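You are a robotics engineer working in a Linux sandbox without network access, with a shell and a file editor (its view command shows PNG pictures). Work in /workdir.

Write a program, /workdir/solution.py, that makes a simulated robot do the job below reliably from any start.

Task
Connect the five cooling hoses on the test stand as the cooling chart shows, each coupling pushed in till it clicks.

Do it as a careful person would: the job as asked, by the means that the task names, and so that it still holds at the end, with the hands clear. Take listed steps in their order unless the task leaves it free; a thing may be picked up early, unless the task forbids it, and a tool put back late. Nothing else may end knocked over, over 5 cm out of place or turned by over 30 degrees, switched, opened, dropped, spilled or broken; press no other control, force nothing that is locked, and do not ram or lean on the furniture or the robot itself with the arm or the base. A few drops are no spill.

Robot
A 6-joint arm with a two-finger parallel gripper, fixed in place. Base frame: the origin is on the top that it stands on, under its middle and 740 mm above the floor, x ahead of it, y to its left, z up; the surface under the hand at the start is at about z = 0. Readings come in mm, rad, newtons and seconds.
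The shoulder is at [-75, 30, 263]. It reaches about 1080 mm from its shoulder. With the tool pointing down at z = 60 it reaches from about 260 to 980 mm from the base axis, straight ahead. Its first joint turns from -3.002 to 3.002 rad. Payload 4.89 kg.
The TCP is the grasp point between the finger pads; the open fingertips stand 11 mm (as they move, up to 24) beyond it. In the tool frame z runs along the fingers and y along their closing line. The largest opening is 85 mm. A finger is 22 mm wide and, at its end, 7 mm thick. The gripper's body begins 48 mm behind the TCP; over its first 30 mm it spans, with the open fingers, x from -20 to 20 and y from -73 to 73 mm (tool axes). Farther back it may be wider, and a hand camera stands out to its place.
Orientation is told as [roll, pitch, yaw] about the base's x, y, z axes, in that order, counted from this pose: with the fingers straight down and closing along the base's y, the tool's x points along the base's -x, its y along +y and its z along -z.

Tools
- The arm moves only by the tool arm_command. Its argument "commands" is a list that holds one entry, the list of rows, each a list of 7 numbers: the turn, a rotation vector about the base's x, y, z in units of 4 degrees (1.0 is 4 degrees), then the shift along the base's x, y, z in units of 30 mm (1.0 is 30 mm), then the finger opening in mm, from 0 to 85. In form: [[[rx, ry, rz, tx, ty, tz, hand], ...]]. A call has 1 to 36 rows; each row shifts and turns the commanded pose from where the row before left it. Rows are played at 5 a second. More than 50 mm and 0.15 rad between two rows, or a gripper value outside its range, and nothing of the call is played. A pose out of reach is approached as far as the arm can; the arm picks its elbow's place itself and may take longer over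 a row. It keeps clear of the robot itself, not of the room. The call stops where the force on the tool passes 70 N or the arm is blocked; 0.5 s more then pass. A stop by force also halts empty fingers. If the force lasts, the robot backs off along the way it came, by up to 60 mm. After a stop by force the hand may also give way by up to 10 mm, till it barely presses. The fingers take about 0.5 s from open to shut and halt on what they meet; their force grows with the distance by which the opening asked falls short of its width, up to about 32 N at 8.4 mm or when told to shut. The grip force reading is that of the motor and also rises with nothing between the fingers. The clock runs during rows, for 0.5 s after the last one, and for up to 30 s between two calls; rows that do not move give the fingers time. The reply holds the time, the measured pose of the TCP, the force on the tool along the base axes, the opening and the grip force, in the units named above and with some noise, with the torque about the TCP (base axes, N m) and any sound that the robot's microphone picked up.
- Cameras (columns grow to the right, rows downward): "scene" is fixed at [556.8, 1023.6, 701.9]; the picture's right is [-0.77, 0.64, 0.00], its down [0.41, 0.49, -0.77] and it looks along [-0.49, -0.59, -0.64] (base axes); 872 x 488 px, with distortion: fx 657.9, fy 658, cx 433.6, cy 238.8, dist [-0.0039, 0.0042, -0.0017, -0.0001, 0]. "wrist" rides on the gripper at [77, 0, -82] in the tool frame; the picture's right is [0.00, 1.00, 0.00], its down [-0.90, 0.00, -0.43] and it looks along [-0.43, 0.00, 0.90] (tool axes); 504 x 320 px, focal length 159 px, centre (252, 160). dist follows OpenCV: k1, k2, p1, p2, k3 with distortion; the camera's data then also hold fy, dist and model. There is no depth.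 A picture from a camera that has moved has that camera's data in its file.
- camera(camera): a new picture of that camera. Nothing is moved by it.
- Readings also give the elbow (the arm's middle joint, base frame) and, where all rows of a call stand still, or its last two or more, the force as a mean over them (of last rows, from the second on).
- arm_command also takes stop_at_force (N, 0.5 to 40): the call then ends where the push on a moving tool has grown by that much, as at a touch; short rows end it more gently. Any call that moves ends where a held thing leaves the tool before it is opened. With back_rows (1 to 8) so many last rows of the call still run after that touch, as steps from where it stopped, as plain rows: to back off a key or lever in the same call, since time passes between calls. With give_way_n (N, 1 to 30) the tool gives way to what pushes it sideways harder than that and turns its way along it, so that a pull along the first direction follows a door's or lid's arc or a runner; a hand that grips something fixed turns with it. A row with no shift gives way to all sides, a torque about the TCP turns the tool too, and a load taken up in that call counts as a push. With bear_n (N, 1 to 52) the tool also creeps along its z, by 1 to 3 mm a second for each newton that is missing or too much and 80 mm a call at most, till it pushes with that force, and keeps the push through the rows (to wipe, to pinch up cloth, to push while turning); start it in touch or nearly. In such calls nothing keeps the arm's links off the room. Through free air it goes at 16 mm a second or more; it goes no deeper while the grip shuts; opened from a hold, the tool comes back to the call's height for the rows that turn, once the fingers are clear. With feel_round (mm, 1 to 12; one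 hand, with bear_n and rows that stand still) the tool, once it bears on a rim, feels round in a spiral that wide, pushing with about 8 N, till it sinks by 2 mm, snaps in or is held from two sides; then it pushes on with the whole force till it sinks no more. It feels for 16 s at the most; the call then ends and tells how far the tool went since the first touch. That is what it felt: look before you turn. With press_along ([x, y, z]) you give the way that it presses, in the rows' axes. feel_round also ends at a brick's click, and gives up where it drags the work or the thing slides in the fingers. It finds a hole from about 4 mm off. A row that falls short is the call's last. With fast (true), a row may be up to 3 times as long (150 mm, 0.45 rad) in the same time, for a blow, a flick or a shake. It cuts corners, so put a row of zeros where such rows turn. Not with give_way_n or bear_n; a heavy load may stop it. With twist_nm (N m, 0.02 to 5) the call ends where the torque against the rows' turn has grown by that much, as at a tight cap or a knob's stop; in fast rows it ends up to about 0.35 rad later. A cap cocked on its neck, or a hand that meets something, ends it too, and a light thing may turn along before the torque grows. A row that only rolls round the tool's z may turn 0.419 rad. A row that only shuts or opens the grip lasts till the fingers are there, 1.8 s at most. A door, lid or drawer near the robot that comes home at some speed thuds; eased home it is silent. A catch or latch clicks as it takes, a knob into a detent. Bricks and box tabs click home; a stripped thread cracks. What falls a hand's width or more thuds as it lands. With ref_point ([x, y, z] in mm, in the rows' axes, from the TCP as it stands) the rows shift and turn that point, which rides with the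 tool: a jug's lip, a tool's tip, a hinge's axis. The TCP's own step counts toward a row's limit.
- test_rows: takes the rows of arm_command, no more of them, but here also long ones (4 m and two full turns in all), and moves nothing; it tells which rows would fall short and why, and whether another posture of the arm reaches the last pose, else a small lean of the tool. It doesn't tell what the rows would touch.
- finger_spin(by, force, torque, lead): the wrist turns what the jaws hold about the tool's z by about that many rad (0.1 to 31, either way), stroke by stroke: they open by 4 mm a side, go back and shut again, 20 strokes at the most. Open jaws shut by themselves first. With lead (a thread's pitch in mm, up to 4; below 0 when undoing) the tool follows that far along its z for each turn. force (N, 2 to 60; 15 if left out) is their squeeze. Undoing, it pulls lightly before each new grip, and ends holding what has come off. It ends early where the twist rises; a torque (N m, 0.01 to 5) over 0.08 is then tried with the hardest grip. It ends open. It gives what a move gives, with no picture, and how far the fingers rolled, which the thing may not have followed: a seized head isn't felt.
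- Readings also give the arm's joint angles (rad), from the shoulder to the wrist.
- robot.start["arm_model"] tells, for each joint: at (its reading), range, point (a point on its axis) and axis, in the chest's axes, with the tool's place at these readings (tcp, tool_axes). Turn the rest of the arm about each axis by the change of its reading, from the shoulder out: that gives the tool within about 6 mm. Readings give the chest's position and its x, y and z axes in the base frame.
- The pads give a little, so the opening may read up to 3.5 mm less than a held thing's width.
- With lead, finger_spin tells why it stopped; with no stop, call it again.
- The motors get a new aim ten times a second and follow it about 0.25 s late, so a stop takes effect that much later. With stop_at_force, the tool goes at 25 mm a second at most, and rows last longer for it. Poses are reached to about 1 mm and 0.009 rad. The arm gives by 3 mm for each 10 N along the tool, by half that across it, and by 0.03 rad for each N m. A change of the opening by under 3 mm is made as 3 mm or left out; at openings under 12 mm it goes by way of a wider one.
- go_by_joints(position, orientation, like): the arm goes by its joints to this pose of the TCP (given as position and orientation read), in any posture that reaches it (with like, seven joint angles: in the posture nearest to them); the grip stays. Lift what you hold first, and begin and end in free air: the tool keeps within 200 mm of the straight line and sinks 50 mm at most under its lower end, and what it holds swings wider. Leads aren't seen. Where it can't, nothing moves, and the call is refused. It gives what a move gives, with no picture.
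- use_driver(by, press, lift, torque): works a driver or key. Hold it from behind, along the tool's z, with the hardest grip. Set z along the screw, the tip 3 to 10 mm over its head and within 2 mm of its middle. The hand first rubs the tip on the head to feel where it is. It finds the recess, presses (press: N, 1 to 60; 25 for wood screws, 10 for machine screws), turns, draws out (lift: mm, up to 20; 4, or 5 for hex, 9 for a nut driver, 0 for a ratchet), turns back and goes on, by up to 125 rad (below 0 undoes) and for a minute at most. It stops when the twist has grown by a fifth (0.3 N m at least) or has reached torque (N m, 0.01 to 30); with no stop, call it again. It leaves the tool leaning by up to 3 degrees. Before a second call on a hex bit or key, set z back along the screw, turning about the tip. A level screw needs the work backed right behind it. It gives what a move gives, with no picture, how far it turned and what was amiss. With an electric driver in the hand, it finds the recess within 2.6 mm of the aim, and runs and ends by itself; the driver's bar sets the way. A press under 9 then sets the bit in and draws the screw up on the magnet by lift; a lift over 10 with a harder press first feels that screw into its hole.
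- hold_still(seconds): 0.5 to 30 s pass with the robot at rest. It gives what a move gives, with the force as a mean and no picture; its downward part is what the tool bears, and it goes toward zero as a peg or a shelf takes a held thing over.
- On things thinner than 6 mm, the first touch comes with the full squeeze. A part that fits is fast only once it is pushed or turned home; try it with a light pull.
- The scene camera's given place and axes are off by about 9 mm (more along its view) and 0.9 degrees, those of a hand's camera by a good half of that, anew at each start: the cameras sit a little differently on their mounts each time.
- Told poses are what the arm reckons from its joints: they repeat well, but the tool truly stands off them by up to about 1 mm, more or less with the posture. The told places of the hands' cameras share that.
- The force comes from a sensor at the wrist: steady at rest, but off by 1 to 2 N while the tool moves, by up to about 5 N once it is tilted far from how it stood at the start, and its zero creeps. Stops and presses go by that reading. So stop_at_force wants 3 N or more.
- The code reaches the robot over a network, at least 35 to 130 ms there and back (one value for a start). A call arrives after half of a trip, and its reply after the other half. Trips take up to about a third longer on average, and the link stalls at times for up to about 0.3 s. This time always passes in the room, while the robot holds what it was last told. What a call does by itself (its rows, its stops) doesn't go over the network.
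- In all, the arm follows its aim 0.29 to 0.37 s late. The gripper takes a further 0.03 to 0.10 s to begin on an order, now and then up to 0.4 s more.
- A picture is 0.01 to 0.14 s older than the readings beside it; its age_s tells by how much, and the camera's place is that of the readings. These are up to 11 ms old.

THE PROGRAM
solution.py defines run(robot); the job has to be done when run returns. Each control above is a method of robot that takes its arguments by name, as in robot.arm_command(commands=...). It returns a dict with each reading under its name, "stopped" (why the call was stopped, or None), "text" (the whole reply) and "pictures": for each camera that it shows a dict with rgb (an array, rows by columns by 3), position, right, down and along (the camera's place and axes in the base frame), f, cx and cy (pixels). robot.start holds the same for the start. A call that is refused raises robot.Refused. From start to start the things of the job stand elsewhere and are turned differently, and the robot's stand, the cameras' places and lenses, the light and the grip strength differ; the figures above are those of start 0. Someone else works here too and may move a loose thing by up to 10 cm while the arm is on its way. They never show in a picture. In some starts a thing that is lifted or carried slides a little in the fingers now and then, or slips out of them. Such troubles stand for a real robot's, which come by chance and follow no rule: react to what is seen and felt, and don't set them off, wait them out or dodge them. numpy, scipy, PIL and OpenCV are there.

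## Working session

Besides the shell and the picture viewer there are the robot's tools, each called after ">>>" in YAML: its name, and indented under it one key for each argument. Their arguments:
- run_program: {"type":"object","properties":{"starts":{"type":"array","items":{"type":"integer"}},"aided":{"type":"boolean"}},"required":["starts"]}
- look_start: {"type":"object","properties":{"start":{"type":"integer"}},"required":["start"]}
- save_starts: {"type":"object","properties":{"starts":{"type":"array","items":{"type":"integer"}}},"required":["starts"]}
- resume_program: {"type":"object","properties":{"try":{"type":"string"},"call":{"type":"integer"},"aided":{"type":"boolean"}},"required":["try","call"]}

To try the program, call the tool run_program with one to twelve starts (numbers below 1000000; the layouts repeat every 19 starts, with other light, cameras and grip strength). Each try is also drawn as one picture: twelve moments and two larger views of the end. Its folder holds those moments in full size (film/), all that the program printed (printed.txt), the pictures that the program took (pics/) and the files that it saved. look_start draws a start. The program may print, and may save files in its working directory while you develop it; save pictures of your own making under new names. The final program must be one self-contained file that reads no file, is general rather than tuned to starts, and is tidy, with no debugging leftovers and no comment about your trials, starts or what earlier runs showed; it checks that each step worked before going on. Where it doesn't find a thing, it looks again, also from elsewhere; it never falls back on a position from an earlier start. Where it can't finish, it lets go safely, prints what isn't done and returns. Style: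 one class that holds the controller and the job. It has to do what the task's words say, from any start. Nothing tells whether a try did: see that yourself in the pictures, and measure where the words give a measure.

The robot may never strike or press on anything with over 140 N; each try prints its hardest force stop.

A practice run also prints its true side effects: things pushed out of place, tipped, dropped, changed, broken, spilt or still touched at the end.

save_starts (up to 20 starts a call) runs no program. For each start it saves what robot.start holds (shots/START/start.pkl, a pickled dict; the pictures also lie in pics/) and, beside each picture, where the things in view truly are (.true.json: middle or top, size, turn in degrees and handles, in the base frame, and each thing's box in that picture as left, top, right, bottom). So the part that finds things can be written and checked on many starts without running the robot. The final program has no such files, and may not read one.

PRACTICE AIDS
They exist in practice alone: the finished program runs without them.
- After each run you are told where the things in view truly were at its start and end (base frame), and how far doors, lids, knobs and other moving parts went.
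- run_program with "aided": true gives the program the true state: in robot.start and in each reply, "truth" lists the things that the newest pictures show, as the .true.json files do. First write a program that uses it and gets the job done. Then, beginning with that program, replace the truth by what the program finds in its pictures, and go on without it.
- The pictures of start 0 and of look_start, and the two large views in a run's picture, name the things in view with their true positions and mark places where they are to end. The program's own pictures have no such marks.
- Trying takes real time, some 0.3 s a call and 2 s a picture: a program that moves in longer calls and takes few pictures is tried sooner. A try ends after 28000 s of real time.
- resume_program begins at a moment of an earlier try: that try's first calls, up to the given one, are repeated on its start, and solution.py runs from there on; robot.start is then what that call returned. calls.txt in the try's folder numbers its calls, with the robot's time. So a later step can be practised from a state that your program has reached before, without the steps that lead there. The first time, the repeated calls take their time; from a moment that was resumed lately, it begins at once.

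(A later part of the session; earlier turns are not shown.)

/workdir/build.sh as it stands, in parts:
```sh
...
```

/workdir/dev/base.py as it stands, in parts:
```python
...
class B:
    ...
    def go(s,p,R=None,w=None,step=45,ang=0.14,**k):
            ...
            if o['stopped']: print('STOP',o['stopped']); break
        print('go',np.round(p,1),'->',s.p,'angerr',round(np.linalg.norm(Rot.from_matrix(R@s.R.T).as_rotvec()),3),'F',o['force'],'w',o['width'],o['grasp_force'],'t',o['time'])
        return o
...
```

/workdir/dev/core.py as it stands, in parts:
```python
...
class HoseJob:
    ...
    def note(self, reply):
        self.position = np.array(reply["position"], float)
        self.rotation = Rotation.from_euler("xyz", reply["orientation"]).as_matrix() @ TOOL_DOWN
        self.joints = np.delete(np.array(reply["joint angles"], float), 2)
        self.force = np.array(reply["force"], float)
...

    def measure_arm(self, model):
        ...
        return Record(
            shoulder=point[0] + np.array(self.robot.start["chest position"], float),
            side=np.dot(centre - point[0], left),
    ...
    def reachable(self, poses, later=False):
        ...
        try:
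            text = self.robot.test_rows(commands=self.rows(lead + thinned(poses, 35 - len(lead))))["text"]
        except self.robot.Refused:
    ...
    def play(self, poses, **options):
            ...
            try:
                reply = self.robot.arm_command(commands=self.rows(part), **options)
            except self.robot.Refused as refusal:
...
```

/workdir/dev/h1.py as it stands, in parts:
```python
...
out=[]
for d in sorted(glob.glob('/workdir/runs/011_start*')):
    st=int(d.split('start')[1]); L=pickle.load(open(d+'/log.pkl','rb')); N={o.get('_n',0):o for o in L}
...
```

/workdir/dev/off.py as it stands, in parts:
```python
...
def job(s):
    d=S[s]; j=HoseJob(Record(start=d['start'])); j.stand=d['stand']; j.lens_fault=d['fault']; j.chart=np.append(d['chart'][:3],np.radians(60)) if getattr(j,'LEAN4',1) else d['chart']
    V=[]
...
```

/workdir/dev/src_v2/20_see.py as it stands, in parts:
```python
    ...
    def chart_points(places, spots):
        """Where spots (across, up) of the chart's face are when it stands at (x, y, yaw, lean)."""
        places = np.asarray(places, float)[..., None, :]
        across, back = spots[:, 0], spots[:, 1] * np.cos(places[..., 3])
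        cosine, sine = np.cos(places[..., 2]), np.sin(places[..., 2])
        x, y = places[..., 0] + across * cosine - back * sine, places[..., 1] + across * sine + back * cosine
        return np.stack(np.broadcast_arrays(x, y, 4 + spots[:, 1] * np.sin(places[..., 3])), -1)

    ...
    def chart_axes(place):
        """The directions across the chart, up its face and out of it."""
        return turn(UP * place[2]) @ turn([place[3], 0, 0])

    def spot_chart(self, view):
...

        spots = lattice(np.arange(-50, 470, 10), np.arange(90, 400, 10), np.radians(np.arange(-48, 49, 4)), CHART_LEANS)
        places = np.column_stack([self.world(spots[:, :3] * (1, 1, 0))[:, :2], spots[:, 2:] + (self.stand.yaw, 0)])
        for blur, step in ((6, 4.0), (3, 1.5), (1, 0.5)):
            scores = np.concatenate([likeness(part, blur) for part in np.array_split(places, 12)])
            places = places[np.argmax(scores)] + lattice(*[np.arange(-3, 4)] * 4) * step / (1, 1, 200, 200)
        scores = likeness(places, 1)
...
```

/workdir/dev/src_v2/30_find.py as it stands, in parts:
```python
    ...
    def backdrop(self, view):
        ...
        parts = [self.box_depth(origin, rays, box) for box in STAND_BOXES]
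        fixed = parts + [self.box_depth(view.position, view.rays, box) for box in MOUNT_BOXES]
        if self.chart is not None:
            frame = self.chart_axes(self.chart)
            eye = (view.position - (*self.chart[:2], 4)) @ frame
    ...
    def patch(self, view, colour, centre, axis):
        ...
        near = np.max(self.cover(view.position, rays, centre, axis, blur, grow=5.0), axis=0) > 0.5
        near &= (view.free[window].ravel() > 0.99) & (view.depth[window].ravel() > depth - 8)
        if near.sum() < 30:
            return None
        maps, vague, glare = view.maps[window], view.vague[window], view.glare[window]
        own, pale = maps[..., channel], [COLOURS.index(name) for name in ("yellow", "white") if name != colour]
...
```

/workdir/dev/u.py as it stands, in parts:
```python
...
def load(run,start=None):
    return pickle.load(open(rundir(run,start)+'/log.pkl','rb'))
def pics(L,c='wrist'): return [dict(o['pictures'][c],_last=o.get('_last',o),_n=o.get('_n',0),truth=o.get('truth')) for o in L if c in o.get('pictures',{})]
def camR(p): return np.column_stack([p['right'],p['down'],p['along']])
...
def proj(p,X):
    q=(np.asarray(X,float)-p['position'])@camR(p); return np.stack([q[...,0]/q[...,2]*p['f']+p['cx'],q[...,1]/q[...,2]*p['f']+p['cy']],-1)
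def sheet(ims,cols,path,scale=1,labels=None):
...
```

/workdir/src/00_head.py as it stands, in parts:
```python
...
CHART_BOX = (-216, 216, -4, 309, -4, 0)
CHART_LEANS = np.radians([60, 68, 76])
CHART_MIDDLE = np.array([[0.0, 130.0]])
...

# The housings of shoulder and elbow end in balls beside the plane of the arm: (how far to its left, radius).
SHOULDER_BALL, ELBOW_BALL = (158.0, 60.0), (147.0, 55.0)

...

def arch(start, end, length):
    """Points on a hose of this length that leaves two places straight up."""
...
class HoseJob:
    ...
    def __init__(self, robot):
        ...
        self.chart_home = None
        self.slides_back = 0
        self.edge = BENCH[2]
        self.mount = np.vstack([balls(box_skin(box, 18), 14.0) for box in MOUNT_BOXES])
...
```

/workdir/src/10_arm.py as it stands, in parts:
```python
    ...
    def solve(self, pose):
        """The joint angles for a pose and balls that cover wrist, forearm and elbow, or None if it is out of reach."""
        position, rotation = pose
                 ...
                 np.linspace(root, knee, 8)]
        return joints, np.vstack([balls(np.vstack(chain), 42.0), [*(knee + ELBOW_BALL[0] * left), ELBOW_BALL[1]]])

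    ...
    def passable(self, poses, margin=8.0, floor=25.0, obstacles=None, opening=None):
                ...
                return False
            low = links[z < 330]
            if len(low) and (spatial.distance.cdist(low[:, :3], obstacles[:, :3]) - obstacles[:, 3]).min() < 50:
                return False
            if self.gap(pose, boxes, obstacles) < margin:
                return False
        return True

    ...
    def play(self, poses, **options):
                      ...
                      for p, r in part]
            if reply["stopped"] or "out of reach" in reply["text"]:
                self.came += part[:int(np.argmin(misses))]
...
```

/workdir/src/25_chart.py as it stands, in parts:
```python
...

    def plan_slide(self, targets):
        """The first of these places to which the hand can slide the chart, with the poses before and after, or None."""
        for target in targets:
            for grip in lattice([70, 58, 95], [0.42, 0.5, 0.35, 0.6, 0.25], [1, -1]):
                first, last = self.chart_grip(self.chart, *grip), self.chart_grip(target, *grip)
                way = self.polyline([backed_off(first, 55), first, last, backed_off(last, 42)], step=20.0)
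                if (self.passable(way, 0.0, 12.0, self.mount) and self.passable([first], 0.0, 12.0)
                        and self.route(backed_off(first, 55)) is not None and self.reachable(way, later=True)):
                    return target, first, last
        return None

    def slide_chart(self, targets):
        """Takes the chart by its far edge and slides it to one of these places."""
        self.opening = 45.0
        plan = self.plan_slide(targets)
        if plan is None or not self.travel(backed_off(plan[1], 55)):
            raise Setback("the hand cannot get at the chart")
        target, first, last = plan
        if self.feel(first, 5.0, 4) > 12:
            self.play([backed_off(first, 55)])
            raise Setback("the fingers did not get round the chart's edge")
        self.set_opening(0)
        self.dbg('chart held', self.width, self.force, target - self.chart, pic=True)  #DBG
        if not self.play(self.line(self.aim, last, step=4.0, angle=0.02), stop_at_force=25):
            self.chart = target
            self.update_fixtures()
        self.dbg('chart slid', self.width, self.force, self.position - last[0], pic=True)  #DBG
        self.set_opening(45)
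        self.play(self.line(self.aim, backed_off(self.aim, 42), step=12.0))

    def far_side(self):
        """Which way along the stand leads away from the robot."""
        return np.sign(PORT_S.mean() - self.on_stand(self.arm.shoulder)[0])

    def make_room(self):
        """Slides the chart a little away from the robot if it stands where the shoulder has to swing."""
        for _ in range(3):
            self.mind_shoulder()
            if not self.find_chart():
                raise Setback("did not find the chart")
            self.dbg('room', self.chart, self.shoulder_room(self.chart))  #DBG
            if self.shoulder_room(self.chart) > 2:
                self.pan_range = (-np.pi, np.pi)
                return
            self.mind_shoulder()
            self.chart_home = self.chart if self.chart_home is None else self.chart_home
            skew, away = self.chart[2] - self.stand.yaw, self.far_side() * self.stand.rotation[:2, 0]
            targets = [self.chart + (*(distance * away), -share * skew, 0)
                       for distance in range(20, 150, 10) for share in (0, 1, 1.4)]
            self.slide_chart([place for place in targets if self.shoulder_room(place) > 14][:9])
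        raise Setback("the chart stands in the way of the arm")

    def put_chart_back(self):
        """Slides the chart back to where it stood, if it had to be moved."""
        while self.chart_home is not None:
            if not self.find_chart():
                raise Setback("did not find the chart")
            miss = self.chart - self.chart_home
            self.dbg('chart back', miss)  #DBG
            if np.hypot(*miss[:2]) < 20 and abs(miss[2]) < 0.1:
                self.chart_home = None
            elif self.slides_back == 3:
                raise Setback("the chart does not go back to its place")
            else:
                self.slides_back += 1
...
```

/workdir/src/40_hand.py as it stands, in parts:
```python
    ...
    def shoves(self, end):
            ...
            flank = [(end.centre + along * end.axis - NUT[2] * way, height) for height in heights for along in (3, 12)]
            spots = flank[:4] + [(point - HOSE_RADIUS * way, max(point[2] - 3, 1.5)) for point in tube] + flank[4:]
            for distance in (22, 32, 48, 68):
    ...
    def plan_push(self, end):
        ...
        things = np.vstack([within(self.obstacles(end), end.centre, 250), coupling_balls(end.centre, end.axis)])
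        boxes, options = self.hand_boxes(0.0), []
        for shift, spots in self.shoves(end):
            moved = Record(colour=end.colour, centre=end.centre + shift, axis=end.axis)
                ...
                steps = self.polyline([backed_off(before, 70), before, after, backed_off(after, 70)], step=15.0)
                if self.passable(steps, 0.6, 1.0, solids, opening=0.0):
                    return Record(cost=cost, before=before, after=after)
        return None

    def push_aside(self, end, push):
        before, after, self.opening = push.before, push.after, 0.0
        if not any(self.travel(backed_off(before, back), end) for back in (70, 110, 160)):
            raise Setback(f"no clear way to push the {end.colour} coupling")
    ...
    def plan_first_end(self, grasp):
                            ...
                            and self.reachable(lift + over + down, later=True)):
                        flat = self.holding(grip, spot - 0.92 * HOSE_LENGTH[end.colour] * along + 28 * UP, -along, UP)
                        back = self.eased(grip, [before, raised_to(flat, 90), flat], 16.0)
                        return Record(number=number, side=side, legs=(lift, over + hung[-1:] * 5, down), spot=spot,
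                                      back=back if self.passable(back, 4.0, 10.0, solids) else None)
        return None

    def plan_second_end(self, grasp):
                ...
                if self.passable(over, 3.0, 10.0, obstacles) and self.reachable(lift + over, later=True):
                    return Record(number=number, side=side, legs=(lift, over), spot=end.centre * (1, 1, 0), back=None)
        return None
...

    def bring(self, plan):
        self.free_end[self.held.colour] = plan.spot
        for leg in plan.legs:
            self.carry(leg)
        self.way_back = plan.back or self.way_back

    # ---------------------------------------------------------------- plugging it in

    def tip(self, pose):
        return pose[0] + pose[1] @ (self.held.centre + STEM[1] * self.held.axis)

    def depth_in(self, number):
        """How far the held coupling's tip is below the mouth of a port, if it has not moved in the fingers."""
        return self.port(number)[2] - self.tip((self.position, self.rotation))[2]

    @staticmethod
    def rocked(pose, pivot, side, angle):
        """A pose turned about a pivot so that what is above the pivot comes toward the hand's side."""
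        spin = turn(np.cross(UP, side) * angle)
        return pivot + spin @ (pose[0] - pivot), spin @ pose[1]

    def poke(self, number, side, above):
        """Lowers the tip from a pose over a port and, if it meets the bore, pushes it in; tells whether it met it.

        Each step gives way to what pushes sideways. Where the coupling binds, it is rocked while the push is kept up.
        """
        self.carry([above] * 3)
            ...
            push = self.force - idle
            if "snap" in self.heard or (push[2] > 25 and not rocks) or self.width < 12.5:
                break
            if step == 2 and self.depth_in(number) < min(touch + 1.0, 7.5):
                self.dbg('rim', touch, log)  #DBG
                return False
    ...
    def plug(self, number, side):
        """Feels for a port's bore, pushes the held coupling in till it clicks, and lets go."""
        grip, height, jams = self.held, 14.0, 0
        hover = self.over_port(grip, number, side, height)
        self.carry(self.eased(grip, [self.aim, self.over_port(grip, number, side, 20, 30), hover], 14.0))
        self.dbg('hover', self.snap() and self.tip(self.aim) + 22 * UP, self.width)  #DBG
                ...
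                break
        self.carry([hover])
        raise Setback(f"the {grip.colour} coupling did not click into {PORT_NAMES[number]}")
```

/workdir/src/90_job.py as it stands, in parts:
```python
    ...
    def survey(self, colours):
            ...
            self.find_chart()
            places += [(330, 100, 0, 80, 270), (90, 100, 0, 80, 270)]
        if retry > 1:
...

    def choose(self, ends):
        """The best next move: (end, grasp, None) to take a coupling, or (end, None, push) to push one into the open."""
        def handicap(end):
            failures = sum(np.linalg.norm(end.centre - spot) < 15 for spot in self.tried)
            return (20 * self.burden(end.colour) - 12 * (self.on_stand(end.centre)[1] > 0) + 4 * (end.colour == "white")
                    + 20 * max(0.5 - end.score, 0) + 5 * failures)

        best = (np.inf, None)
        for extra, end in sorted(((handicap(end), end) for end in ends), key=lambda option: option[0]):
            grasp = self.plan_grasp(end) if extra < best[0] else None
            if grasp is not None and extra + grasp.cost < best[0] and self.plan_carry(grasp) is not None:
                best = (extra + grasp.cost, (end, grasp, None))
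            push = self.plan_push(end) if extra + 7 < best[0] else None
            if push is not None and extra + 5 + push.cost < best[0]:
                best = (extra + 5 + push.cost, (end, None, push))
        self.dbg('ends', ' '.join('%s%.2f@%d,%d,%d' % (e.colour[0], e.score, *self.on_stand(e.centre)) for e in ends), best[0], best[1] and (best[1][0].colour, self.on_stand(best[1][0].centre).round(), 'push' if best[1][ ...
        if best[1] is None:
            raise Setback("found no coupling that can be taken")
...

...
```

```bash
cd /workdir; export PYTHONPATH=dev:$PYTHONPATH; python3 - <<'E'
from u import *
import collections,re
L=load(11,6)
for o in L:
    if o.get('_n') in (917,): print({k:v for k,v in o.items() if k not in('pictures','truth','_last','_args','text')}); print(o['text']); print(np.round(o['_args']['commands'][0],3))
C=collections.Counter()
for d in glob.glob('/workdir/runs/011_start*'):
    for o in pickle.load(open(d+'/log.pkl','rb'))[1:]:
        if o['_call']=='arm_command':
            for l in o['text'].splitlines():
                if l.split(':')[0] not in ('time','position','orientation','force','torque','width','grasp_force','joint angles','elbow','chest position','chest axes','mean force') and 'joints allow' not in l: C[re.sub(r'[\d.]+','#',l)[:170]]+=1
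for k,v in C.most_common(): print(v,k)
E
```

```text
{'stopped': None, 'time': 829.1, 'position': [-17.0, 180.5, 42.9], 'orientation': [0.002, -0.349, -0.908], 'force': [-1.9, 0.8, 0.9], 'torque': [-0.06, -0.22, 0.07], 'width': 0.0, 'grasp_force': 33.0, 'joint angles': [1.546, 0.168, 0.0, 2.782, 2.676, 1.791, 2.485], 'elbow': [55.1, 70.9, 682.0], "joints allow a turn about the tool's z of": [0.0, -5.411], 'chest position': [-0.1, 0.1, 263.0], 'chest axes': [[1.0, 0.0, 0.0], [0.0, 1.0, 0.0], [0.0, 0.0, 1.0]], '_call': 'arm_command', '_n': 917}
time: 829.1
position: [-17.0, 180.5, 42.9]
orientation: [0.002, -0.349, -0.908]
force: [-1.9, 0.8, 0.9]
torque: [-0.06, -0.22, 0.07]
width: 0.0
grasp_force: 33.0
joint angles: [1.546, 0.168, 0.0, 2.782, 2.676, 1.791, 2.485]
elbow: [55.1, 70.9, 682.0]
joints allow a turn about the tool's z of: [0.0, -5.411]
chest position: [-0.1, 0.1, 263.0]
chest axes: [[1.0, 0.0, 0.0], [0.0, 1.0, 0.0], [0.0, 0.0, 1.0]]
[[-0.001  0.    -0.     0.016 -0.023 -0.076  0.   ]
 [-0.001  0.    -0.     0.016 -0.023 -0.076  0.   ]
 [-0.001  0.    -0.     0.016 -0.023 -0.076  0.   ]
 [-0.001  0.    -0.     0.016 -0.023 -0.076  0.   ]
 [-0.001  0.    -0.     0.016 -0.023 -0.076  0.   ]
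 [-0.001  0.    -0.     0.016 -0.023 -0.076  0.   ]
 [-0.001  0.    -0.     0.016 -0.023 -0.076  0.   ]
 [-0.001  0.    -0.     0.016 -0.023 -0.076  0.   ]
 [-0.001  0.    -0.     0.016 -0.023 -0.076  0.   ]]
130 stopped in row #: the force on the tool changed by as much as was asked; the commanded pose now lies on the row's line, as far along as the tool got
108 heard: snap
2 the upper arm leant on something, up to # N
```

```bash
cd /workdir; rm -rf dev/src_v3; cp -r src dev/src_v3; cat > dev/ed.py <<'E'
def sub(f, old, new, n=1):
    p='/workdir/src/'+f; s=open(p).read()
    assert s.count(old)==n, (f, s.count(old), old)
    open(p,'w').write(s.replace(old,new))
def method(f, name, new):
    import re
    p='/workdir/src/'+f; s=open(p).read()
    m=re.search(r'(    @staticmethod\n)?    def %s\(.*?(?=\n    (?:def |@|# ---)|\n\ndef |\Z)'%name, s, re.S)
    assert m, name
    open(p,'w').write(s[:m.start()]+new.strip('\n')+'\n'*bool(new)+s[m.end()+(not new):])
E
export PYTHONPATH=dev:$PYTHONPATH; python3 - <<'E'
from ed import *
H,A,S,C,F,N,J='00_head.py 10_arm.py 20_see.py 25_chart.py 30_find.py 40_hand.py 90_job.py'.split()
sub(H,'CHART_LEANS = np.radians([60, 68, 76])','CHART_LEAN = np.radians(60)')
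sub(H,'''# The housings of shoulder and elbow end in balls beside the plane of the arm: (how far to its left, radius).
SHOULDER_BALL, ELBOW_BALL = (158.0, 60.0), (147.0, 55.0)''','''# The upper arm and the housings at its ends lie beside the plane of the arm: (how far to its left, radius).
SHOULDER_BALL, UPPER_ARM, ELBOW_BALL = (158.0, 60.0), (138.0, 52.0), (147.0, 55.0)''')
sub(H,'''        self.slides_back = 0
''','')
sub(A,'balls that cover wrist, forearm and elbow, or None if it is out of reach','balls that cover the arm\'s links, or None if it is out of reach')
sub(A,'''        return joints, np.vstack([balls(np.vstack(chain), 42.0), [*(knee + ELBOW_BALL[0] * left), ELBOW_BALL[1]]])''',
'''        upper = np.linspace(arm.shoulder, knee, 11)[3:] + UPPER_ARM[0] * left
        return joints, np.vstack([balls(np.vstack(chain), 42.0), balls(upper, UPPER_ARM[1]),
                                  balls([knee + ELBOW_BALL[0] * left], ELBOW_BALL[1])])''')
sub(A,'''            low = links[z < 330]
            if len(low) and (spatial.distance.cdist(low[:, :3], obstacles[:, :3]) - obstacles[:, 3]).min() < 50:
                return False
            if self.gap(pose, boxes, obstacles) < margin:
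                return False
''','''            if clearance(links[z - links[:, 3] < 290], obstacles) < 6 or self.gap(pose, boxes, obstacles) < margin:
                return False
''')
sub(H,'''def arch(''','''def clearance(some, others):
    """The least gap between two sets of balls."""
    gaps = spatial.distance.cdist(some[:, :3], others[:, :3]) - some[:, 3:] - others[:, 3]
    return gaps.min(initial=np.inf)


def arch(''')
sub(A,'''            if reply["stopped"] or "out of reach" in reply["text"]:''','''            if reply["stopped"] or "out of reach" in reply["text"] or misses[-1] > 7 + 0.4 * np.linalg.norm(self.force):''')
method(A,'move','''
    def move(self, poses):
        """Moves through free air; if the arm is stopped on the way, it comes back and the move fails."""
        stopped = self.play(poses)
        if stopped:
            self.play(self.came[::-1])
            raise Setback(f"a move ended early ({stopped})")
        slip, twist = self.position - self.aim[0], turn_between(self.aim[1], self.rotation)
        self.aim = (self.aim[0] + 0.3 * slip, turn(0.3 * twist) @ self.aim[1])
''')
method(A,'update_fixtures','''
    def chart_balls(self, place):
        width, height = CHART_SIZE
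        face = lattice(np.linspace(-width / 2, width / 2, 36), np.linspace(0, height, 26))
        return balls(self.chart_points(place, face), 7.0 + face[:, 1] / 40)

    def update_fixtures(self):
        """Covers the robot's mount, the stand and the chart with balls; an unseen chart may be anywhere behind."""
        parts = [self.mount] + [balls(self.world(box_skin(box, 6)), 0.0) for box in STAND_BOXES]
        if self.chart is None:
            parts.append(balls(self.world(box_skin((-40, 520, 150, WALL, 0, 260), 20)), 15.0))
        else:
            parts.append(self.chart_balls(self.chart))
        self.fixtures = np.vstack(parts)
''')
sub(S,'(x, y, yaw, lean)','(x, y, yaw)')
sub(S,'np.cos(places[..., 3])','np.cos(CHART_LEAN)')
sub(S,'np.sin(places[..., 3])','np.sin(CHART_LEAN)')
sub(S,'turn([place[3], 0, 0])','turn([CHART_LEAN, 0, 0])')
sub(S,'''np.radians(np.arange(-48, 49, 4)), CHART_LEANS)
        places = np.column_stack([self.world(spots[:, :3] * (1, 1, 0))[:, :2], spots[:, 2:] + (self.stand.yaw, 0)])''','''np.radians(np.arange(-48, 49, 4)))
        places = np.column_stack([self.world(spots * (1, 1, 0))[:, :2], spots[:, 2] + self.stand.yaw])''')
sub(S,'lattice(*[np.arange(-3, 4)] * 4) * step / (1, 1, 200, 200)','lattice(*[np.arange(-4, 5)] * 3) * step / (1, 1, 200)')
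method(C,'plan_slide','''
    def plan_slide(self, targets):
        """The first of these places to which the hand can slide the chart, with the poses before and after, or None."""
        for target in targets:
            afterward = np.vstack([self.mount, self.chart_balls(target)])
            for grip in lattice([70, 95, 58, 125, 160], [0.42, 0.5, 0.35, 0.6, 0.75, 0.9, 0.25], [1, -1]):
                first, last = self.chart_grip(self.chart, *grip), self.chart_grip(target, *grip)
                come, leave = backed_off(first, 42), backed_off(last, 42)
                way = self.polyline([come, first, last, leave], step=20.0)
                if (self.passable([come, first], 0.0, 12.0) and self.passable([last, leave], 0.0, 12.0, afterward)
                        and self.passable(way, 0.0, 12.0, self.mount) and self.route(come) is not None
                        and self.reachable(way, later=True)):
                    return target, first, last
        return None
''')
method(C,'slide_chart','''
    def slide_chart(self, targets):
        """Takes the chart by its far edge and slides it to one of these places; tells whether it got there."""
        self.opening = 45.0
        plan = self.plan_slide(targets)
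        if plan is None or not self.travel(backed_off(plan[1], 42)):
            return False
        target, first, last = plan
        arrived = False
        if self.feel(first, 5.0, 4) < 12:
            self.set_opening(0)
            self.dbg('chart held', self.width, self.force, target - self.chart, pic=True)  #DBG
            stopped = self.play(self.line(self.aim, last, step=4.0, angle=0.02), stop_at_force=25)
            arrived = not stopped and self.width > 1.5
            self.dbg('chart slid', self.width, self.force, self.position - last[0], pic=True)  #DBG
            self.set_opening(45)
        self.play(self.line(self.aim, backed_off(self.aim, 42), step=12.0))
        if arrived:
            self.chart = target
            self.update_fixtures()
        return arrived
''')
method(C,'make_room','''
    def make_room(self):
        """Slides the chart a little away from the robot if it stands where the shoulder has to swing."""
        for _ in range(3):
            self.mind_shoulder()
            self.find_chart()
            self.dbg('room', self.chart, self.shoulder_room(self.chart))  #DBG
            if self.shoulder_room(self.chart) > 0:
                break
            self.mind_shoulder()
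            home, skew = self.chart, self.chart[2] - self.stand.yaw
            away = self.far_side() * self.stand.rotation[:2, 0]
            targets = [home + (*(distance * away), -share * skew)
                       for distance in range(20, 150, 10) for share in (0, 1, 1.4)]
            if self.slide_chart([place for place in targets if self.shoulder_room(place) > 14][:9]):
                self.chart_home = home if self.chart_home is None else self.chart_home
        self.pan_range = (-np.pi, np.pi)
''')
method(C,'put_chart_back','''
    def put_chart_back(self):
        """Slides the chart back to where it stood, if it had to be moved."""
        if self.chart_home is None:
            return
        self.find_chart()
        miss = self.chart - self.chart_home
        self.dbg('chart back', miss)  #DBG
        if not self.slide_chart([self.chart - share * miss for share in (1, 0.8, 0.6)]):
            raise Setback("the chart did not go back to its place")
        self.chart_home = None
''')
# seeing
sub(F,'''        fixed = parts + [self.box_depth(view.position, view.rays, box) for box in MOUNT_BOXES]
''','''        fixed = parts + [self.box_depth(view.position, view.rays, box) for box in MOUNT_BOXES]
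        fixed += [self.box_depth(origin, rays, (PORT_S[k] - 7, PORT_S[k] + 7, -7, 7, 45, 68)) for k in self.plugged]
''')
sub(F,'''        near &= (view.free[window].ravel() > 0.99) & (view.depth[window].ravel() > depth - 8)
        if near.sum() < 30:
            return None
''','''        near &= view.free[window].ravel() > 0.99
        hidden = near & (view.depth[window].ravel() < depth - 8)
        near &= ~hidden
        if near.sum() < max(30, 3 * hidden.sum()):
            return None
''')
sub(J,'''places += [(330, 100, 0, 80, 270), (90, 100, 0, 80, 270)]''','''places += [(330, 100, 0, 80, 270), (90, 100, 0, 80, 270), (210, 100, 0, 108, 260)]''')
# hand
sub(N,'''max(point[2] - 3, 1.5)) for point in tube]''','''max(min(point[2], end.centre[2]) - 6, 1.5)) for point in tube]''')
sub(N,'''                if self.passable(steps, 0.6, 1.0, solids, opening=0.0):
                    return Record(cost=cost, before=before, after=after)
        return None
''','''                if self.passable(steps, 0.6, 1.0, solids) and self.reachable(steps, later=True):
                    for ready in (backed_off(before, back) for back in (70, 110, 160)):
                        if self.route(ready, end) is not None:
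                            return Record(cost=cost, ready=ready, before=before, after=after)
                    failures += 1
                    if failures % 3 == 0:
                        break
        return None
''')
sub(N,'''        boxes, options = self.hand_boxes(0.0), []
''','''        self.opening = 0.0
        boxes, options, failures = self.hand_boxes(0.0), [], 0
''')
sub(N,'''        if not any(self.travel(backed_off(before, back), end) for back in (70, 110, 160)):''','''        if not self.travel(push.ready, end):''')
sub(N,'''                        flat = self.holding(grip, spot - 0.92 * HOSE_LENGTH[end.colour] * along + 28 * UP, -along, UP)
                        back = self.eased(grip, [before, raised_to(flat, 90), flat], 16.0)
                        return Record(number=number, side=side, legs=(lift, over + hung[-1:] * 5, down), spot=spot,
                                      back=back if self.passable(back, 4.0, 10.0, solids) else None)
''','''                        return Record(number=number, side=side, legs=(lift, over + hung[-1:] * 5, down), spot=spot)
''')
sub(N,', spot=end.centre * (1, 1, 0), back=None)',', spot=end.centre * (1, 1, 0))')
method(N,'bring','''
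    def bring(self, plan):
        self.free_end[self.held.colour] = plan.spot
        for leg in plan.legs:
            self.carry(leg)

    def plan_laying(self):
        """A way to hang the held hose free and lay it along a clear strip in front of the stand, or None."""
        grip, length = self.held, HOSE_LENGTH[self.held.colour]
        others, solids = np.vstack([self.loose_things(), self.mount]), self.solids()
        others[:, 2] = 0
        options = []
        for s, t, way in lattice(np.arange(0, 461, 20), np.arange(self.edge + 45, -94, 10), [1, -1]):
            if 0 <= s + way * length <= 460:
                near, far = self.world([[s, t, 0], [s + way * length, t, 0]])
                rooms = [min(clearance(balls([spot], 0), others), 35) for spot in (near, far)]
                options.append((abs(t + 130) / 8 - rooms[0] - rooms[1] / 2, near, unit(far - near)))
        for _, spot, along in sorted(options, key=lambda option: option[0])[:20]:
            flat = self.holding(grip, spot + 28 * UP, -along, UP)
            high = shifted(flat, (length - 130) * along + length * UP)
            up = self.eased(grip, [self.aim, raised_to(self.aim, 0.7 * length), high])
            poses = up + [high] * 5 + self.eased(grip, [high, raised_to(flat, 90), flat], 16.0)
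            if self.passable(poses, 4.0, 10.0, solids) and self.reachable(poses):
                return poses
        return None
''')
sub(N,'''            if "snap" in self.heard or (push[2] > 25 and not rocks) or self.width < 12.5:
                break
            if step == 2 and self.depth_in(number) < min(touch + 1.0, 7.5):
''','''            depth = self.depth_in(number)
            if "snap" in self.heard or (push[2] > 25 and not rocks) or self.width < 12.5:
                break
            if depth > (21 if push[2] > 4 else 15):
                break
            if step > 0 and push[2] > 11 and depth < min(touch + 1.0, 7.5):
''')
sub(N,'''        grip, height, jams = self.held, 14.0, 0
        hover = self.over_port(grip, number, side, height)
''','''        grip, height, jams = self.held, 14.0, 0
        before, way_back, hover = self.aim, self.way_back, self.over_port(grip, number, side, height)
''')
sub(N,'''        self.carry([hover])
        raise''','''        self.carry([hover, before])
        self.way_back = (len(self.open_ports(grip.colour)) == 2 and self.plan_laying()) or way_back
        raise''')
method(J,'choose','''
    def choose(self, ends):
        """The best next move: (end, grasp, None) to take a coupling, or (end, None, push) to push one into the open."""
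        def handicap(end):
            behind = any(other.colour == end.colour and self.on_stand(other.centre)[1] > 0 for other in ends)
            failures = sum(np.linalg.norm(end.centre - spot) < 15 for spot in self.tried)
            return (20 * self.burden(end.colour) - 12 * behind + 4 * (end.colour == "white")
                    + 20 * max(0.5 - end.score, 0) + 5 * failures)

        best, hemmed_in = (np.inf, None), []
        for extra, end in sorted(((handicap(end), end) for end in ends), key=lambda option: option[0]):
            if extra < best[0]:
                grasp = self.plan_grasp(end)
                if grasp is not None and extra + grasp.cost < best[0] and self.plan_carry(grasp) is not None:
                    best = (extra + grasp.cost, (end, grasp, None))
                roomy = grasp is not None and grasp.cost < 5
                hemmed_in.append((extra + 5 + 6 * self.setbacks[end.colour] + 15 * roomy, end))
        for extra, end in sorted(hemmed_in, key=lambda option: option[0]):
            push = self.plan_push(end) if extra + 2 < best[0] else None
            if push is not None and extra + push.cost < best[0]:
                best = (extra + push.cost, (end, None, push))
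        self.dbg('ends', ' '.join('%s%.2f@%d,%d,%d' % (e.colour[0], e.score, *self.on_stand(e.centre)) for e in ends), best[0], best[1] and (best[1][0].colour, self.on_stand(best[1][0].centre).round(), 'push' if best[1][2] else 'grasp'))  #DBG
        if best[1] is None:
            raise Setback("found no coupling that can be taken")
        return best[1]
''')
E
./build.sh; cat dev/fake.py dev/q1.py dev/q2.py
```

```text
from p2 import *
class Fake:
    Refused=RuntimeError
    def __init__(s,start): s.start=start
    def test_rows(s,**k): return {'text':'every row is in reach'}
def why_not(self,poses,margin=8.0,floor=25.0,obstacles=None,opening=None):
    obstacles = self.obstacles() if obstacles is None else obstacles
    opening = max(self.opening, 16.0) if opening is None else opening
    boxes, before = self.hand_boxes(opening), None
    for k,pose in enumerate(poses):
        at='@%d/%d %s z=%s'%(k,len(poses),self.on_stand(pose[0]).round(),(pose[1][:,2]@self.stand.rotation).round(2))
        posture = self.solve(pose)
        if posture is None: return 'ik '+at+' before %s'%(before,)
        if (before is not None and np.abs(posture[0] - before).max() > 0.6): return 'jump '+at
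        before, links = posture
        if self.heights(pose, boxes).min() < floor: return 'floor '+at
        _, t, z = self.on_stand(links[:, :3]).T
        if (t + links[:, 3]).max() > WALL - 12: return 'wall '+at
        if (z - links[:, 3] < np.where(t > self.edge - 45, 18, 0)).any(): return 'linkfloor '+at
        low = links[z < 330]
        if len(low):
            d=(spatial.distance.cdist(low[:, :3], obstacles[:, :3]) - obstacles[:, 3])
            if d.min() < 50: return 'link %s '%self.on_stand(obstacles[d.min(0).argmin(),:3]).round()+at
        if self.gap(pose, boxes, obstacles) < margin: return 'hand '+at
    return None
def rig(s):
    j,V,truth=mapped(s); j.robot=Fake(j.robot.start); j.fails=[]
    P=HoseJob.passable
    def passable(*a,**k):
        r=P(j,*a,**k)
        if not r: j.fails.append((a,k))
        return r
    j.passable=passable
    def carry(poses): j.aim=poses[-1]; j.path+=poses
    j.carry=carry; j.path=[]
    return j
if __name__=='__main__':
  for s in map(int,sys.argv[1:]):
    j=rig(s); ends=list(j.ends); lines=dict(j.lines)
    for end in ends:
        j.ends=list(ends); j.lines=dict(lines); j.free_end={}
        g=j.plan_grasp(end)
        if g is None: continue
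        j.aim=g.pose; j.held=g.grip; j.opening=0.; j.fails=[]
        j.lines[end.colour]=np.zeros((0,3)); j.ends=[e for e in ends if e.colour!=end.colour]
        far = next((o.centre for o in ends if o.colour == end.colour and o is not end), end.centre - HOSE_LENGTH[end.colour] * end.axis)
        way = 1 if end.axis @ j.stand.rotation[:, 0] < 0 else -1
        number = j.circuit[end.colour][way < 0]
        try: j.bring_first_end((end.centre+far)/2,number,way); r='ok %d'%len(j.fails)
        except Setback as e: r=str(e)+'\n      '+'\n      '.join(why_not(j,*a,**k) for a,k in j.fails[-24:][:3])
        print(s,end.colour,j.on_stand(end.centre).round(),way,r,flush=True)
from off import *
import sys
HoseJob.dbg=lambda self,*a,**k: print(*a)
class Fake:
    Refused=RuntimeError
    def __init__(s,start): s.start=start
    def test_rows(s,**k): return {'text':'every row is in reach'}
def fresh(s):
    st=S[s]['start'] if s in S else load(10,s)[0]
    j=HoseJob(Fake(st)); sc=j.make_view(st['pictures']['scene'],False); j.spot_stand(sc); j.spot_chart(sc); return j
if __name__=='__main__':
  for s in (13,17):
    j=fresh(s); j.mind_shoulder()
    print(s,j.position,j.joints,j.chart,np.degrees(j.pan_range),j.shoulder_room(j.chart))
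    mid=j.chart_points(j.chart,CHART_MIDDLE)[0]
    for el in (55,65,75,85):
        print(el,[ (az,d) for az in range(-180,180,30) for d in (330,400) if j.route(j.camera_pose(mid,np.radians(az),np.radians(el),d)) is not None])
    skew, away = j.chart[2] - j.stand.yaw, j.far_side() * j.stand.rotation[:2, 0]
    targets = [j.chart + (*(distance * away), -share * skew, 0) for distance in range(25, 150, 12) for share in (0, 0.5, 1)]
    targets=[p for p in targets if j.shoulder_room(p)>14]
    j.opening=40.;side=j.far_side()
    for target in targets[:4]:
        print(target-j.chart)
        for grip in [(height, tilt) for height in (80, 60, 110) for tilt in (0.5, 0.35, 0.2)]:
            first, last = [j.chart_grip(place, side, *grip) for place in (j.chart, target)]
            ready, clear = [shifted(pose, 72 * side * heading(place[2])) for pose, place in ((first, j.chart), (last, target))]
            way = j.polyline([ready, first, last, clear])
            print('   ',grip,j.passable(way, 0.0, 12.0, j.mount), j.route(ready) is not None, [ (lambda so: so and round(np.degrees(so[0][0]),1))(j.solve(p)) for p in (ready,first,last,clear)])
from q1 import *
for s in (13,17):
    j=fresh(s); 
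    if s==17: j.chart=np.append(S[17]['start'] and j.chart[:2]-(15,10),j.chart[2:]); j.update_fixtures()
    j.mind_shoulder(); print(j.chart,j.shoulder_room(j.chart))
    skew, away = j.chart[2] - j.stand.yaw, j.far_side() * j.stand.rotation[:2, 0]
    targets = [j.chart + (*(distance * away), -share * skew, 0) for distance in range(20, 150, 10) for share in (0, 1, 1.4)]
    j.opening=45.
    t=time.time(); p=j.plan_slide([p for p in targets if j.shoulder_room(p)>14][:9]); print(time.time()-t,p and (p[0]-j.chart,p[1][0],p[1][1][:,2],p[1][1][:,0],j.solve(p[1])[0]))
```

```bash
cd /workdir; export PYTHONPATH=dev:$PYTHONPATH; sed -i "s/j.chart=np.append(d\['chart'\]\[:3\],np.radians(60)) if getattr(j,'LEAN4',1) else d\['chart'\]/j.chart=d['chart'][:3]/" dev/off.py; cat dev/p2.py | head -20; cat > dev/q2.py <<'E'
from q1 import *
from rp import view
for s in (2,8,13,17,18):
    L=load(11,s); j=HoseJob(Fake(L[0])); sc=j.make_view(L[0]['pictures']['scene'],False); j.spot_stand(sc); j.spot_chart(sc)
    a=j.shoulder_room(j.chart); P=pics(L); v=view(j,P[1]); j.aim=(j.position,j.rotation); ok=j.spot_chart(v); print(s,'scene',a,'wrist',ok,j.chart,j.shoulder_room(j.chart))
    if s in (13,17):
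        j.mind_shoulder()
        skew, away = j.chart[2] - j.stand.yaw, j.far_side() * j.stand.rotation[:2, 0]
        targets = [j.chart + (*(distance * away), -share * skew) for distance in range(20, 150, 10) for share in (0, 1, 1.4)]
        j.opening=45.
        t=time.time(); p=j.plan_slide([p for p in targets if j.shoulder_room(p)>14][:9]); print(time.time()-t,p and (p[0]-j.chart,p[1][0],p[1][1][:,2],p[1][1][:,0],j.solve(p[1])[0],j.solve(backed_off(p[2],42))[0]))
E
python3 dev/q2.py
```

```text
from off import *
import sys,os
from rp import plan
HoseJob.dbg=lambda self,*a,**k: None
def mapped(s):
    f='/workdir/dev/cache_%d.pkl'%s
    j,V,truth=job(s)
    j.circuit={'blue':[1,4],'yellow':[0,2],'green':[3,6],'white':[7,8],'red':[5,9]}
    j.update_fixtures()
    if os.path.exists(f):
        j.edge,j.ends,j.lines,j.balance=pickle.load(open(f,'rb'))
    else:
        j.balance_white(V); j.find_edge(V); j.map_hoses(V,COLOURS)
        pickle.dump((j.edge,j.ends,j.lines,j.balance),open(f,'wb'))
    return j,V,truth
def why(j,end):
    solids=within(j.solids(),end.centre,420)
    from collections import Counter
    c=Counter(); best=-99
    for g in j.grasp_poses(end):
2 scene 15.59473548202773 wrist True [456.5   16.4    0.05] 14.935017487527276
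8 scene -8.758834037456666 wrist True [419.21 -25.05  -0.15] 8.054475604953012
13 scene -58.78169680884965 wrist True [400.48   1.93   0.22] -56.130382568396605
2.0021371841430664 None
17 scene 14.170841028534525 wrist True [432.72  20.46   0.03] 4.52075689471225
21.378053903579712 None
18 scene 14.92231412377815 wrist True [475.76  14.88   0.07] 24.67363724659802
```

```bash
cd /workdir; export PYTHONPATH=dev:$PYTHONPATH; cat > dev/why.py <<'E'
from core import *
def why_not(self,poses,margin=8.0,floor=25.0,obstacles=None,opening=None):
    obstacles = self.obstacles() if obstacles is None else obstacles
    opening = max(self.opening, 16.0) if opening is None else opening
    boxes, before = self.hand_boxes(opening), None
    for k,pose in enumerate(poses):
        at='@%d'%k
        posture = self.solve(pose)
        if posture is None: return 'ik'+at
        if (before is not None and np.abs(posture[0] - before).max() > 0.6): return 'jump'+at
        before, links = posture
        if not self.pan_range[0] < before[0] < self.pan_range[1]: return 'pan'+at
        if self.heights(pose, boxes).min() < floor: return 'floor'+at
        _, t, z = self.on_stand(links[:, :3]).T
        if (t + links[:, 3]).max() > WALL - 12: return 'wall%d'%((t + links[:, 3]).max()-WALL)+at
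        if (z - links[:, 3] < np.where(t > self.edge - 45, 18, 0)).any(): return 'linkfloor'+at
        low=np.flatnonzero(z - links[:, 3] < 290)
        c=[clearance(links[[i]],obstacles) for i in low]
        if c and min(c)<6: return 'link%d:%d'%(low[np.argmin(c)],min(c))+at
        if self.gap(pose, boxes, obstacles) < margin: return 'hand'+at
    return 'ok'
E
cat > dev/q3.py <<'E'
from q1 import *
from rp import view
from why import why_not
for s in (13,17):
    L=load(11,s); j=HoseJob(Fake(L[0])); sc=j.make_view(L[0]['pictures']['scene'],False); j.spot_stand(sc); j.spot_chart(sc)
    P=pics(L); v=view(j,P[1]); j.aim=(j.position,j.rotation); j.spot_chart(v); j.mind_shoulder(); print(j.pan_range)
    skew, away = j.chart[2] - j.stand.yaw, j.far_side() * j.stand.rotation[:2, 0]
    targets = [j.chart + (*(distance * away), -share * skew) for distance in range(20, 150, 10) for share in (0, 1, 1.4)]
    j.opening=45.; T=[p for p in targets if j.shoulder_room(p)>14]; print([tuple((t-j.chart).round(2)) for t in T[:5]])
    target=T[0]; afterward = np.vstack([j.mount, j.chart_balls(target)])
    for h in (58,95,125,160,200,240,280):
        row=[]
        for tilt in (0.0,0.25,0.5,0.75,1.0,1.3):
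            first,last=j.chart_grip(j.chart,h,tilt,1),j.chart_grip(target,h,tilt,1)
            row.append(why_not(j,[backed_off(first,42),first],0,12)+'/'+why_not(j,[last,backed_off(last,42)],0,12,afterward))
        print(h,' '.join('%-26s'%r for r in row))
E
python3 dev/q3.py
```

```text
(np.float64(-0.22689280275926293), np.float64(3.141592653589793))
[(np.float64(30.0), np.float64(0.26), np.float64(-0.3)), (np.float64(40.0), np.float64(0.35), np.float64(-0.3)), (np.float64(50.0), np.float64(0.44), np.float64(-0.3)), (np.float64(60.0), np.float64(0.52), np.float64(-0.21)), (np.float64(60.0), np.float64(0.52), np.float64(-0.3))]
58 ik@0/ik@0                  link16:-20@0/link17:-5@0   link16:2@0/link17:-2@1     wall0@0/link16:3@0         wall11@0/link3:1@0         wall13@0/link2:-42@0      
95 ik@0/ik@0                  link16:-14@0/link17:-5@0   wall-1@0/link17:-1@1       wall18@0/link16:3@0        wall30@0/hand@0            wall31@0/link2:-10@0      
125 ik@0/ik@0                  link16:-9@0/link17:-4@0    wall13@0/link17:-1@1       wall33@0/link16:3@0        wall45@0/hand@0            wall46@0/hand@0           
160 ik@0/ik@0                  wall3@0/link17:-4@0        wall30@0/link17:-2@1       wall51@0/link16:3@0        wall62@0/hand@0            wall64@0/hand@0           
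200 ik@0/ik@0                  wall23@0/link17:-4@0       wall50@0/link17:-5@1       wall71@0/link16:4@0        wall82@0/hand@0            wall84@0/hand@0           
240 ik@0/ik@0                  wall42@0/link17:-7@0       wall70@0/ik@1              wall90@0/link16:5@0        wall102@0/hand@0           wall104@0/wall2@0         
280 ik@0/ik@0                  wall62@0/ik@0              wall90@0/ik@1              wall110@0/wall-10@1        wall122@0/wall1@0          wall124@0/wall23@0        
(np.float64(-0.7330382858376185), np.float64(3.141592653589793))
[(np.float64(20.0), np.float64(-0.17), np.float64(0.0)), (np.float64(20.0), np.float64(-0.17), np.float64(-0.04)), (np.float64(20.0), np.float64(-0.17), np.float64(-0.06)), (np.float64(30.0), np.float64(-0.26), np.float64(0.0)), (np.float64(30.0), np.float64(-0.26), np.float64(-0.04))]
58 ik@0/ik@0                  ik@0/link17:-30@0          link17:-13@0/link17:-4@0   hand@1/hand@0              hand@0/link3:0@0           link2:-5@0/link2:-44@0    
95 ik@0/ik@0                  ik@0/link17:-30@0          link17:-11@0/link17:0@0    hand@1/hand@0              hand@0/hand@0              wall-10@0/link2:-11@0     
125 ik@0/ik@0                  ik@0/link17:-29@0          link17:-9@0/link17:3@0     hand@1/hand@0              wall-10@0/hand@0           wall4@0/hand@0            
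160 ik@0/ik@0                  ik@0/link17:-29@0          link17:-9@0/ik@1           hand@1/hand@0              wall7@0/wall-11@0          wall22@0/wall1@0          
200 ik@0/ik@0                  ik@0/ik@0                  link17:-10@0/ik@1          wall6@0/wall-9@0           wall27@0/wall9@0           wall43@0/wall22@0         
240 ik@0/ik@0                  ik@0/ik@0                  ik@0/ik@1                  wall26@0/wall10@0          wall48@0/wall29@0          wall63@0/wall42@0         
280 ik@0/ik@0                  ik@0/ik@0                  ik@0/wall7@0               wall46@0/wall31@0          wall68@0/wall49@0          wall84@0/wall63@0         
```

```bash
cd /workdir; export PYTHONPATH=dev:$PYTHONPATH; python3 - <<'E'
from q1 import *
L=load(11,13); j=HoseJob(Fake(L[0])); sc=j.make_view(L[0]['pictures']['scene'],False); j.spot_stand(sc)
for n,c in ((8,(402,5,.22)),(9,(402,5,.22)),(12,(429.17,-4.9,-.03)),(14,(429.17,-4.9,-.03)),(15,(429.17,-4.9,-.03))):
    o=[o for o in L if o.get('_n')==n][0]; j.note(o); links=j.solve((j.position,j.rotation))[1]; b=j.chart_balls(np.array(c)); b[:,3]=0
    print(n,[round(clearance(links[[i]],b),1) for i in range(16,22)])
E
```

```text
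8 [np.float64(7.3), np.float64(15.9), np.float64(26.7), np.float64(38.7), np.float64(51.8), np.float64(65.6)]
9 [np.float64(16.3), np.float64(30.2), np.float64(46.2), np.float64(63.4), np.float64(81.4), np.float64(99.9)]
12 [np.float64(5.5), np.float64(10.9), np.float64(24.7), np.float64(38.8), np.float64(52.7), np.float64(66.9)]
14 [np.float64(5.6), np.float64(11.1), np.float64(25.0), np.float64(39.1), np.float64(53.1), np.float64(67.3)]
15 [np.float64(-7.0), np.float64(-7.4), np.float64(1.2), np.float64(9.7), np.float64(18.7), np.float64(27.4)]
```

```bash
cd /workdir; export PYTHONPATH=dev:$PYTHONPATH; python3 - <<'E'
from ed import *
sub('10_arm.py','''        face = lattice(np.linspace(-width / 2, width / 2, 36), np.linspace(0, height, 26))
        return balls(self.chart_points(place, face), 7.0 + face[:, 1] / 40)
''','''        face = lattice(np.linspace(-width / 2, width / 2, 36), np.linspace(0, height, 26))
        return balls(self.chart_points(place, face), 7.0)
''')
sub('25_chart.py','lattice([70, 95, 58, 125, 160], [0.42, 0.5, 0.35, 0.6, 0.75, 0.9, 0.25], [1, -1])','lattice([70, 58, 48, 95, 125], [0.6, 0.53, 0.67, 0.75, 0.45, 0.35], [1, -1])')
E
./build.sh; sed -i 's/for h in (58,95,125,160,200,240,280)/for h in (40,48,58,70,95,125)/; s/(0.0,0.25,0.5,0.75,1.0,1.3)/(0.45,0.53,0.6,0.67,0.75,0.85)/' dev/q3.py; python3 dev/q3.py | cut -c1-170; python3 dev/q2.py
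```

```text
(np.float64(-0.22689280275926293), np.float64(3.141592653589793))
[(np.float64(30.0), np.float64(0.26), np.float64(-0.3)), (np.float64(40.0), np.float64(0.35), np.float64(-0.3)), (np.float64(50.0), np.float64(0.44), np.float64(-0.3)), (
40 link16:2@0/floor@0         floor@1/floor@0            floor@1/floor@0            floor@1/floor@0            wall-8@0/floor@0           wall-2@0/floor@0          
48 link16:4@0/link17:0@1      ok/ok                      floor@1/floor@0            wall-9@0/floor@0           wall-4@0/floor@0           wall1@0/floor@0           
58 link16:5@0/link17:0@1      ok/ok                      wall-10@0/ok               wall-4@0/link16:5@0        wall0@0/link16:3@0         wall6@0/link16:2@0        
70 ok/link17:0@1              wall-10@0/ok               wall-4@0/ok                wall0@0/link16:5@0         wall6@0/link16:3@0         wall12@0/link16:2@0       
95 wall-6@0/link17:0@1        wall1@0/ok                 wall7@0/ok                 wall13@0/link16:4@0        wall18@0/link16:3@0        wall24@0/link16:2@0       
125 wall8@0/link17:0@1         wall16@0/ok                wall22@0/link16:5@0        wall28@0/link16:4@0        wall33@0/link16:3@0        wall39@0/hand@0           
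(np.float64(-0.7330382858376185), np.float64(3.141592653589793))
[(np.float64(20.0), np.float64(-0.17), np.float64(0.0)), (np.float64(20.0), np.float64(-0.17), np.float64(-0.04)), (np.float64(20.0), np.float64(-0.17), np.float64(-0.06)
40 link17:-13@0/floor@0       link17:-2@0/floor@0        link16:5@0/floor@0         floor@1/floor@0            floor@1/floor@0            floor@1/floor@0           
48 link17:-13@0/link17:-3@0   link17:-2@0/link17:5@0     floor@1/floor@0            floor@1/floor@0            floor@1/floor@0            hand@0/floor@0            
58 link17:-12@0/link17:-2@0   link17:-1@0/link17:-12@1   ok/link17:0@1              hand@1/hand@0              hand@1/hand@0              hand@0/link16:5@0         
70 link17:-11@0/link17:-1@0   link17:0@0/link17:-11@1    ok/link17:0@1              hand@1/hand@0              link16:5@1/hand@0          hand@0/link16:5@0         
95 link17:-10@0/link17:1@0    link17:0@0/link17:-9@1     ok/link17:3@1              hand@1/hand@0              hand@1/hand@0              hand@0/hand@0             
125 link17:-10@0/link17:4@0    link17:2@0/link17:-9@1     ok/link17:5@1              hand@1/hand@0              hand@1/hand@0              hand@1/hand@0             
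2 scene 15.59473548202773 wrist True [456.5   16.4    0.05] 14.935017487527276
8 scene -8.758834037456666 wrist True [419.21 -25.05  -0.15] 8.054475604953012
13 scene -58.78169680884965 wrist True [400.48   1.93   0.22] -56.130382568396605
3.396855354309082 None
17 scene 14.170841028534525 wrist True [432.72  20.46   0.03] 4.52075689471225
40.853713512420654 None
18 scene 14.92231412377815 wrist True [475.76  14.88   0.07] 24.67363724659802
```

```bash
cd /workdir; export PYTHONPATH=dev:$PYTHONPATH; cat > dev/q3.py <<'E'
from q1 import *
from rp import view
from why import why_not
def grip(j,chart,u,tilt,flip,h=2):
    side,(across,up,normal)=j.far_side(),j.chart_axes(chart).T
    point=j.chart_points(chart,np.array([[side*u,CHART_SIZE[1]-h]]))[0]-2*normal
    return point,axes(np.cos(tilt)*side*across-np.sin(tilt)*up,flip*up)
for s in (13,17):
    L=load(11,s); j=HoseJob(Fake(L[0])); sc=j.make_view(L[0]['pictures']['scene'],False); j.spot_stand(sc); j.spot_chart(sc)
    P=pics(L); v=view(j,P[1]); j.aim=(j.position,j.rotation); j.spot_chart(v); j.mind_shoulder(); print(j.pan_range)
    skew, away = j.chart[2] - j.stand.yaw, j.far_side() * j.stand.rotation[:2, 0]
    targets = [j.chart + (*(distance * away), -share * skew) for distance in range(20, 150, 10) for share in (0, 1, 1.4)]
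    j.opening=45.; T=[p for p in targets if j.shoulder_room(p)>14]; print([(t-j.chart).round(2).tolist() for t in T[:12]])
    for target in ([T[0],[t for t in T if t[2]==j.chart[2]][0]] if s==13 else T[:1]):
      afterward = np.vstack([j.mount, j.chart_balls(target)])
      for u in (50,100,150,190):
        row=[]
        for tilt in (0.55,0.65,0.75,0.85,1.0):
            first,last=grip(j,j.chart,u,tilt,1),grip(j,target,u,tilt,1)
            row.append(why_not(j,[backed_off(first,42),first],0,12)+'/'+why_not(j,[last,backed_off(last,42)],0,12,afterward))
        print(u,' '.join('%-26s'%r for r in row))
E
python3 dev/q3.py
```

```text
(np.float64(-0.22689280275926293), np.float64(3.141592653589793))
[[30.0, 0.26, -0.3], [40.0, 0.35, -0.3], [50.0, 0.44, -0.3], [60.0, 0.52, -0.21], [60.0, 0.52, -0.3], [70.0, 0.61, -0.21], [70.0, 0.61, -0.3], [80.0, 0.7, -0.21], [80.0, 0.7, -0.3], [90.0, 0.79, -0.21], [90.0, 0.79, -0.3], [100.0, 0.87, -0.21]]
50 ik@0/wall16@0              ik@0/ik@0                  wall0@0/ik@0               wall15@0/ik@0              ik@0/ik@0                 
100 link5:-6@0/wall11@0        wall-5@0/wall21@0          wall10@0/ik@0              wall25@0/ik@0              ik@0/ik@0                 
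150 wall-10@0/wall6@0          wall5@0/wall16@0           wall20@0/ik@0              wall35@0/ik@0              ik@0/ik@0                 
190 wall-2@0/wall3@0           wall13@0/wall12@0          wall28@0/wall20@0          wall43@0/ik@0              wall64@0/ik@0             
50 ik@0/link5:-24@0           ik@0/link5:-2@0            wall0@0/wall-9@0           wall15@0/wall2@0           ik@0/wall20@0             
100 link5:-6@0/link5:-24@0     wall-5@0/link5:-2@0        wall10@0/wall0@0           wall25@0/wall13@0          ik@0/wall31@0             
150 wall-10@0/link5:-25@0      wall5@0/wall-1@0           wall20@0/wall11@0          wall35@0/wall23@0          ik@0/wall41@0             
190 wall-2@0/wall-6@0          wall13@0/wall6@0           wall28@0/wall19@0          wall43@0/wall32@0          wall64@0/wall50@0         
(np.float64(-0.7330382858376185), np.float64(3.141592653589793))
[[20.0, -0.17, 0.0], [20.0, -0.17, -0.04], [20.0, -0.17, -0.06], [30.0, -0.26, 0.0], [30.0, -0.26, -0.04], [30.0, -0.26, -0.06], [40.0, -0.35, 0.0], [40.0, -0.35, -0.04], [40.0, -0.35, -0.06], [50.0, -0.44, 0.0], [50.0, -0.44, -0.04], [50.0, -0.44, -0.06]]
50 wall12@0/wall1@0           ik@0/wall12@0              ik@0/ik@0                  ik@0/ik@0                  wall64@0/ik@0             
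100 wall13@0/wall2@0           wall26@0/wall14@0          ik@0/wall24@0              ik@0/ik@0                  ik@0/ik@0                 
150 wall14@0/wall4@0           wall28@0/wall15@0          ik@0/wall26@0              ik@0/ik@0                  ik@0/ik@0                 
190 wall16@0/wall5@0           wall29@0/wall16@0          wall41@0/wall27@0          ik@0/wall37@0              ik@0/ik@0                 
```

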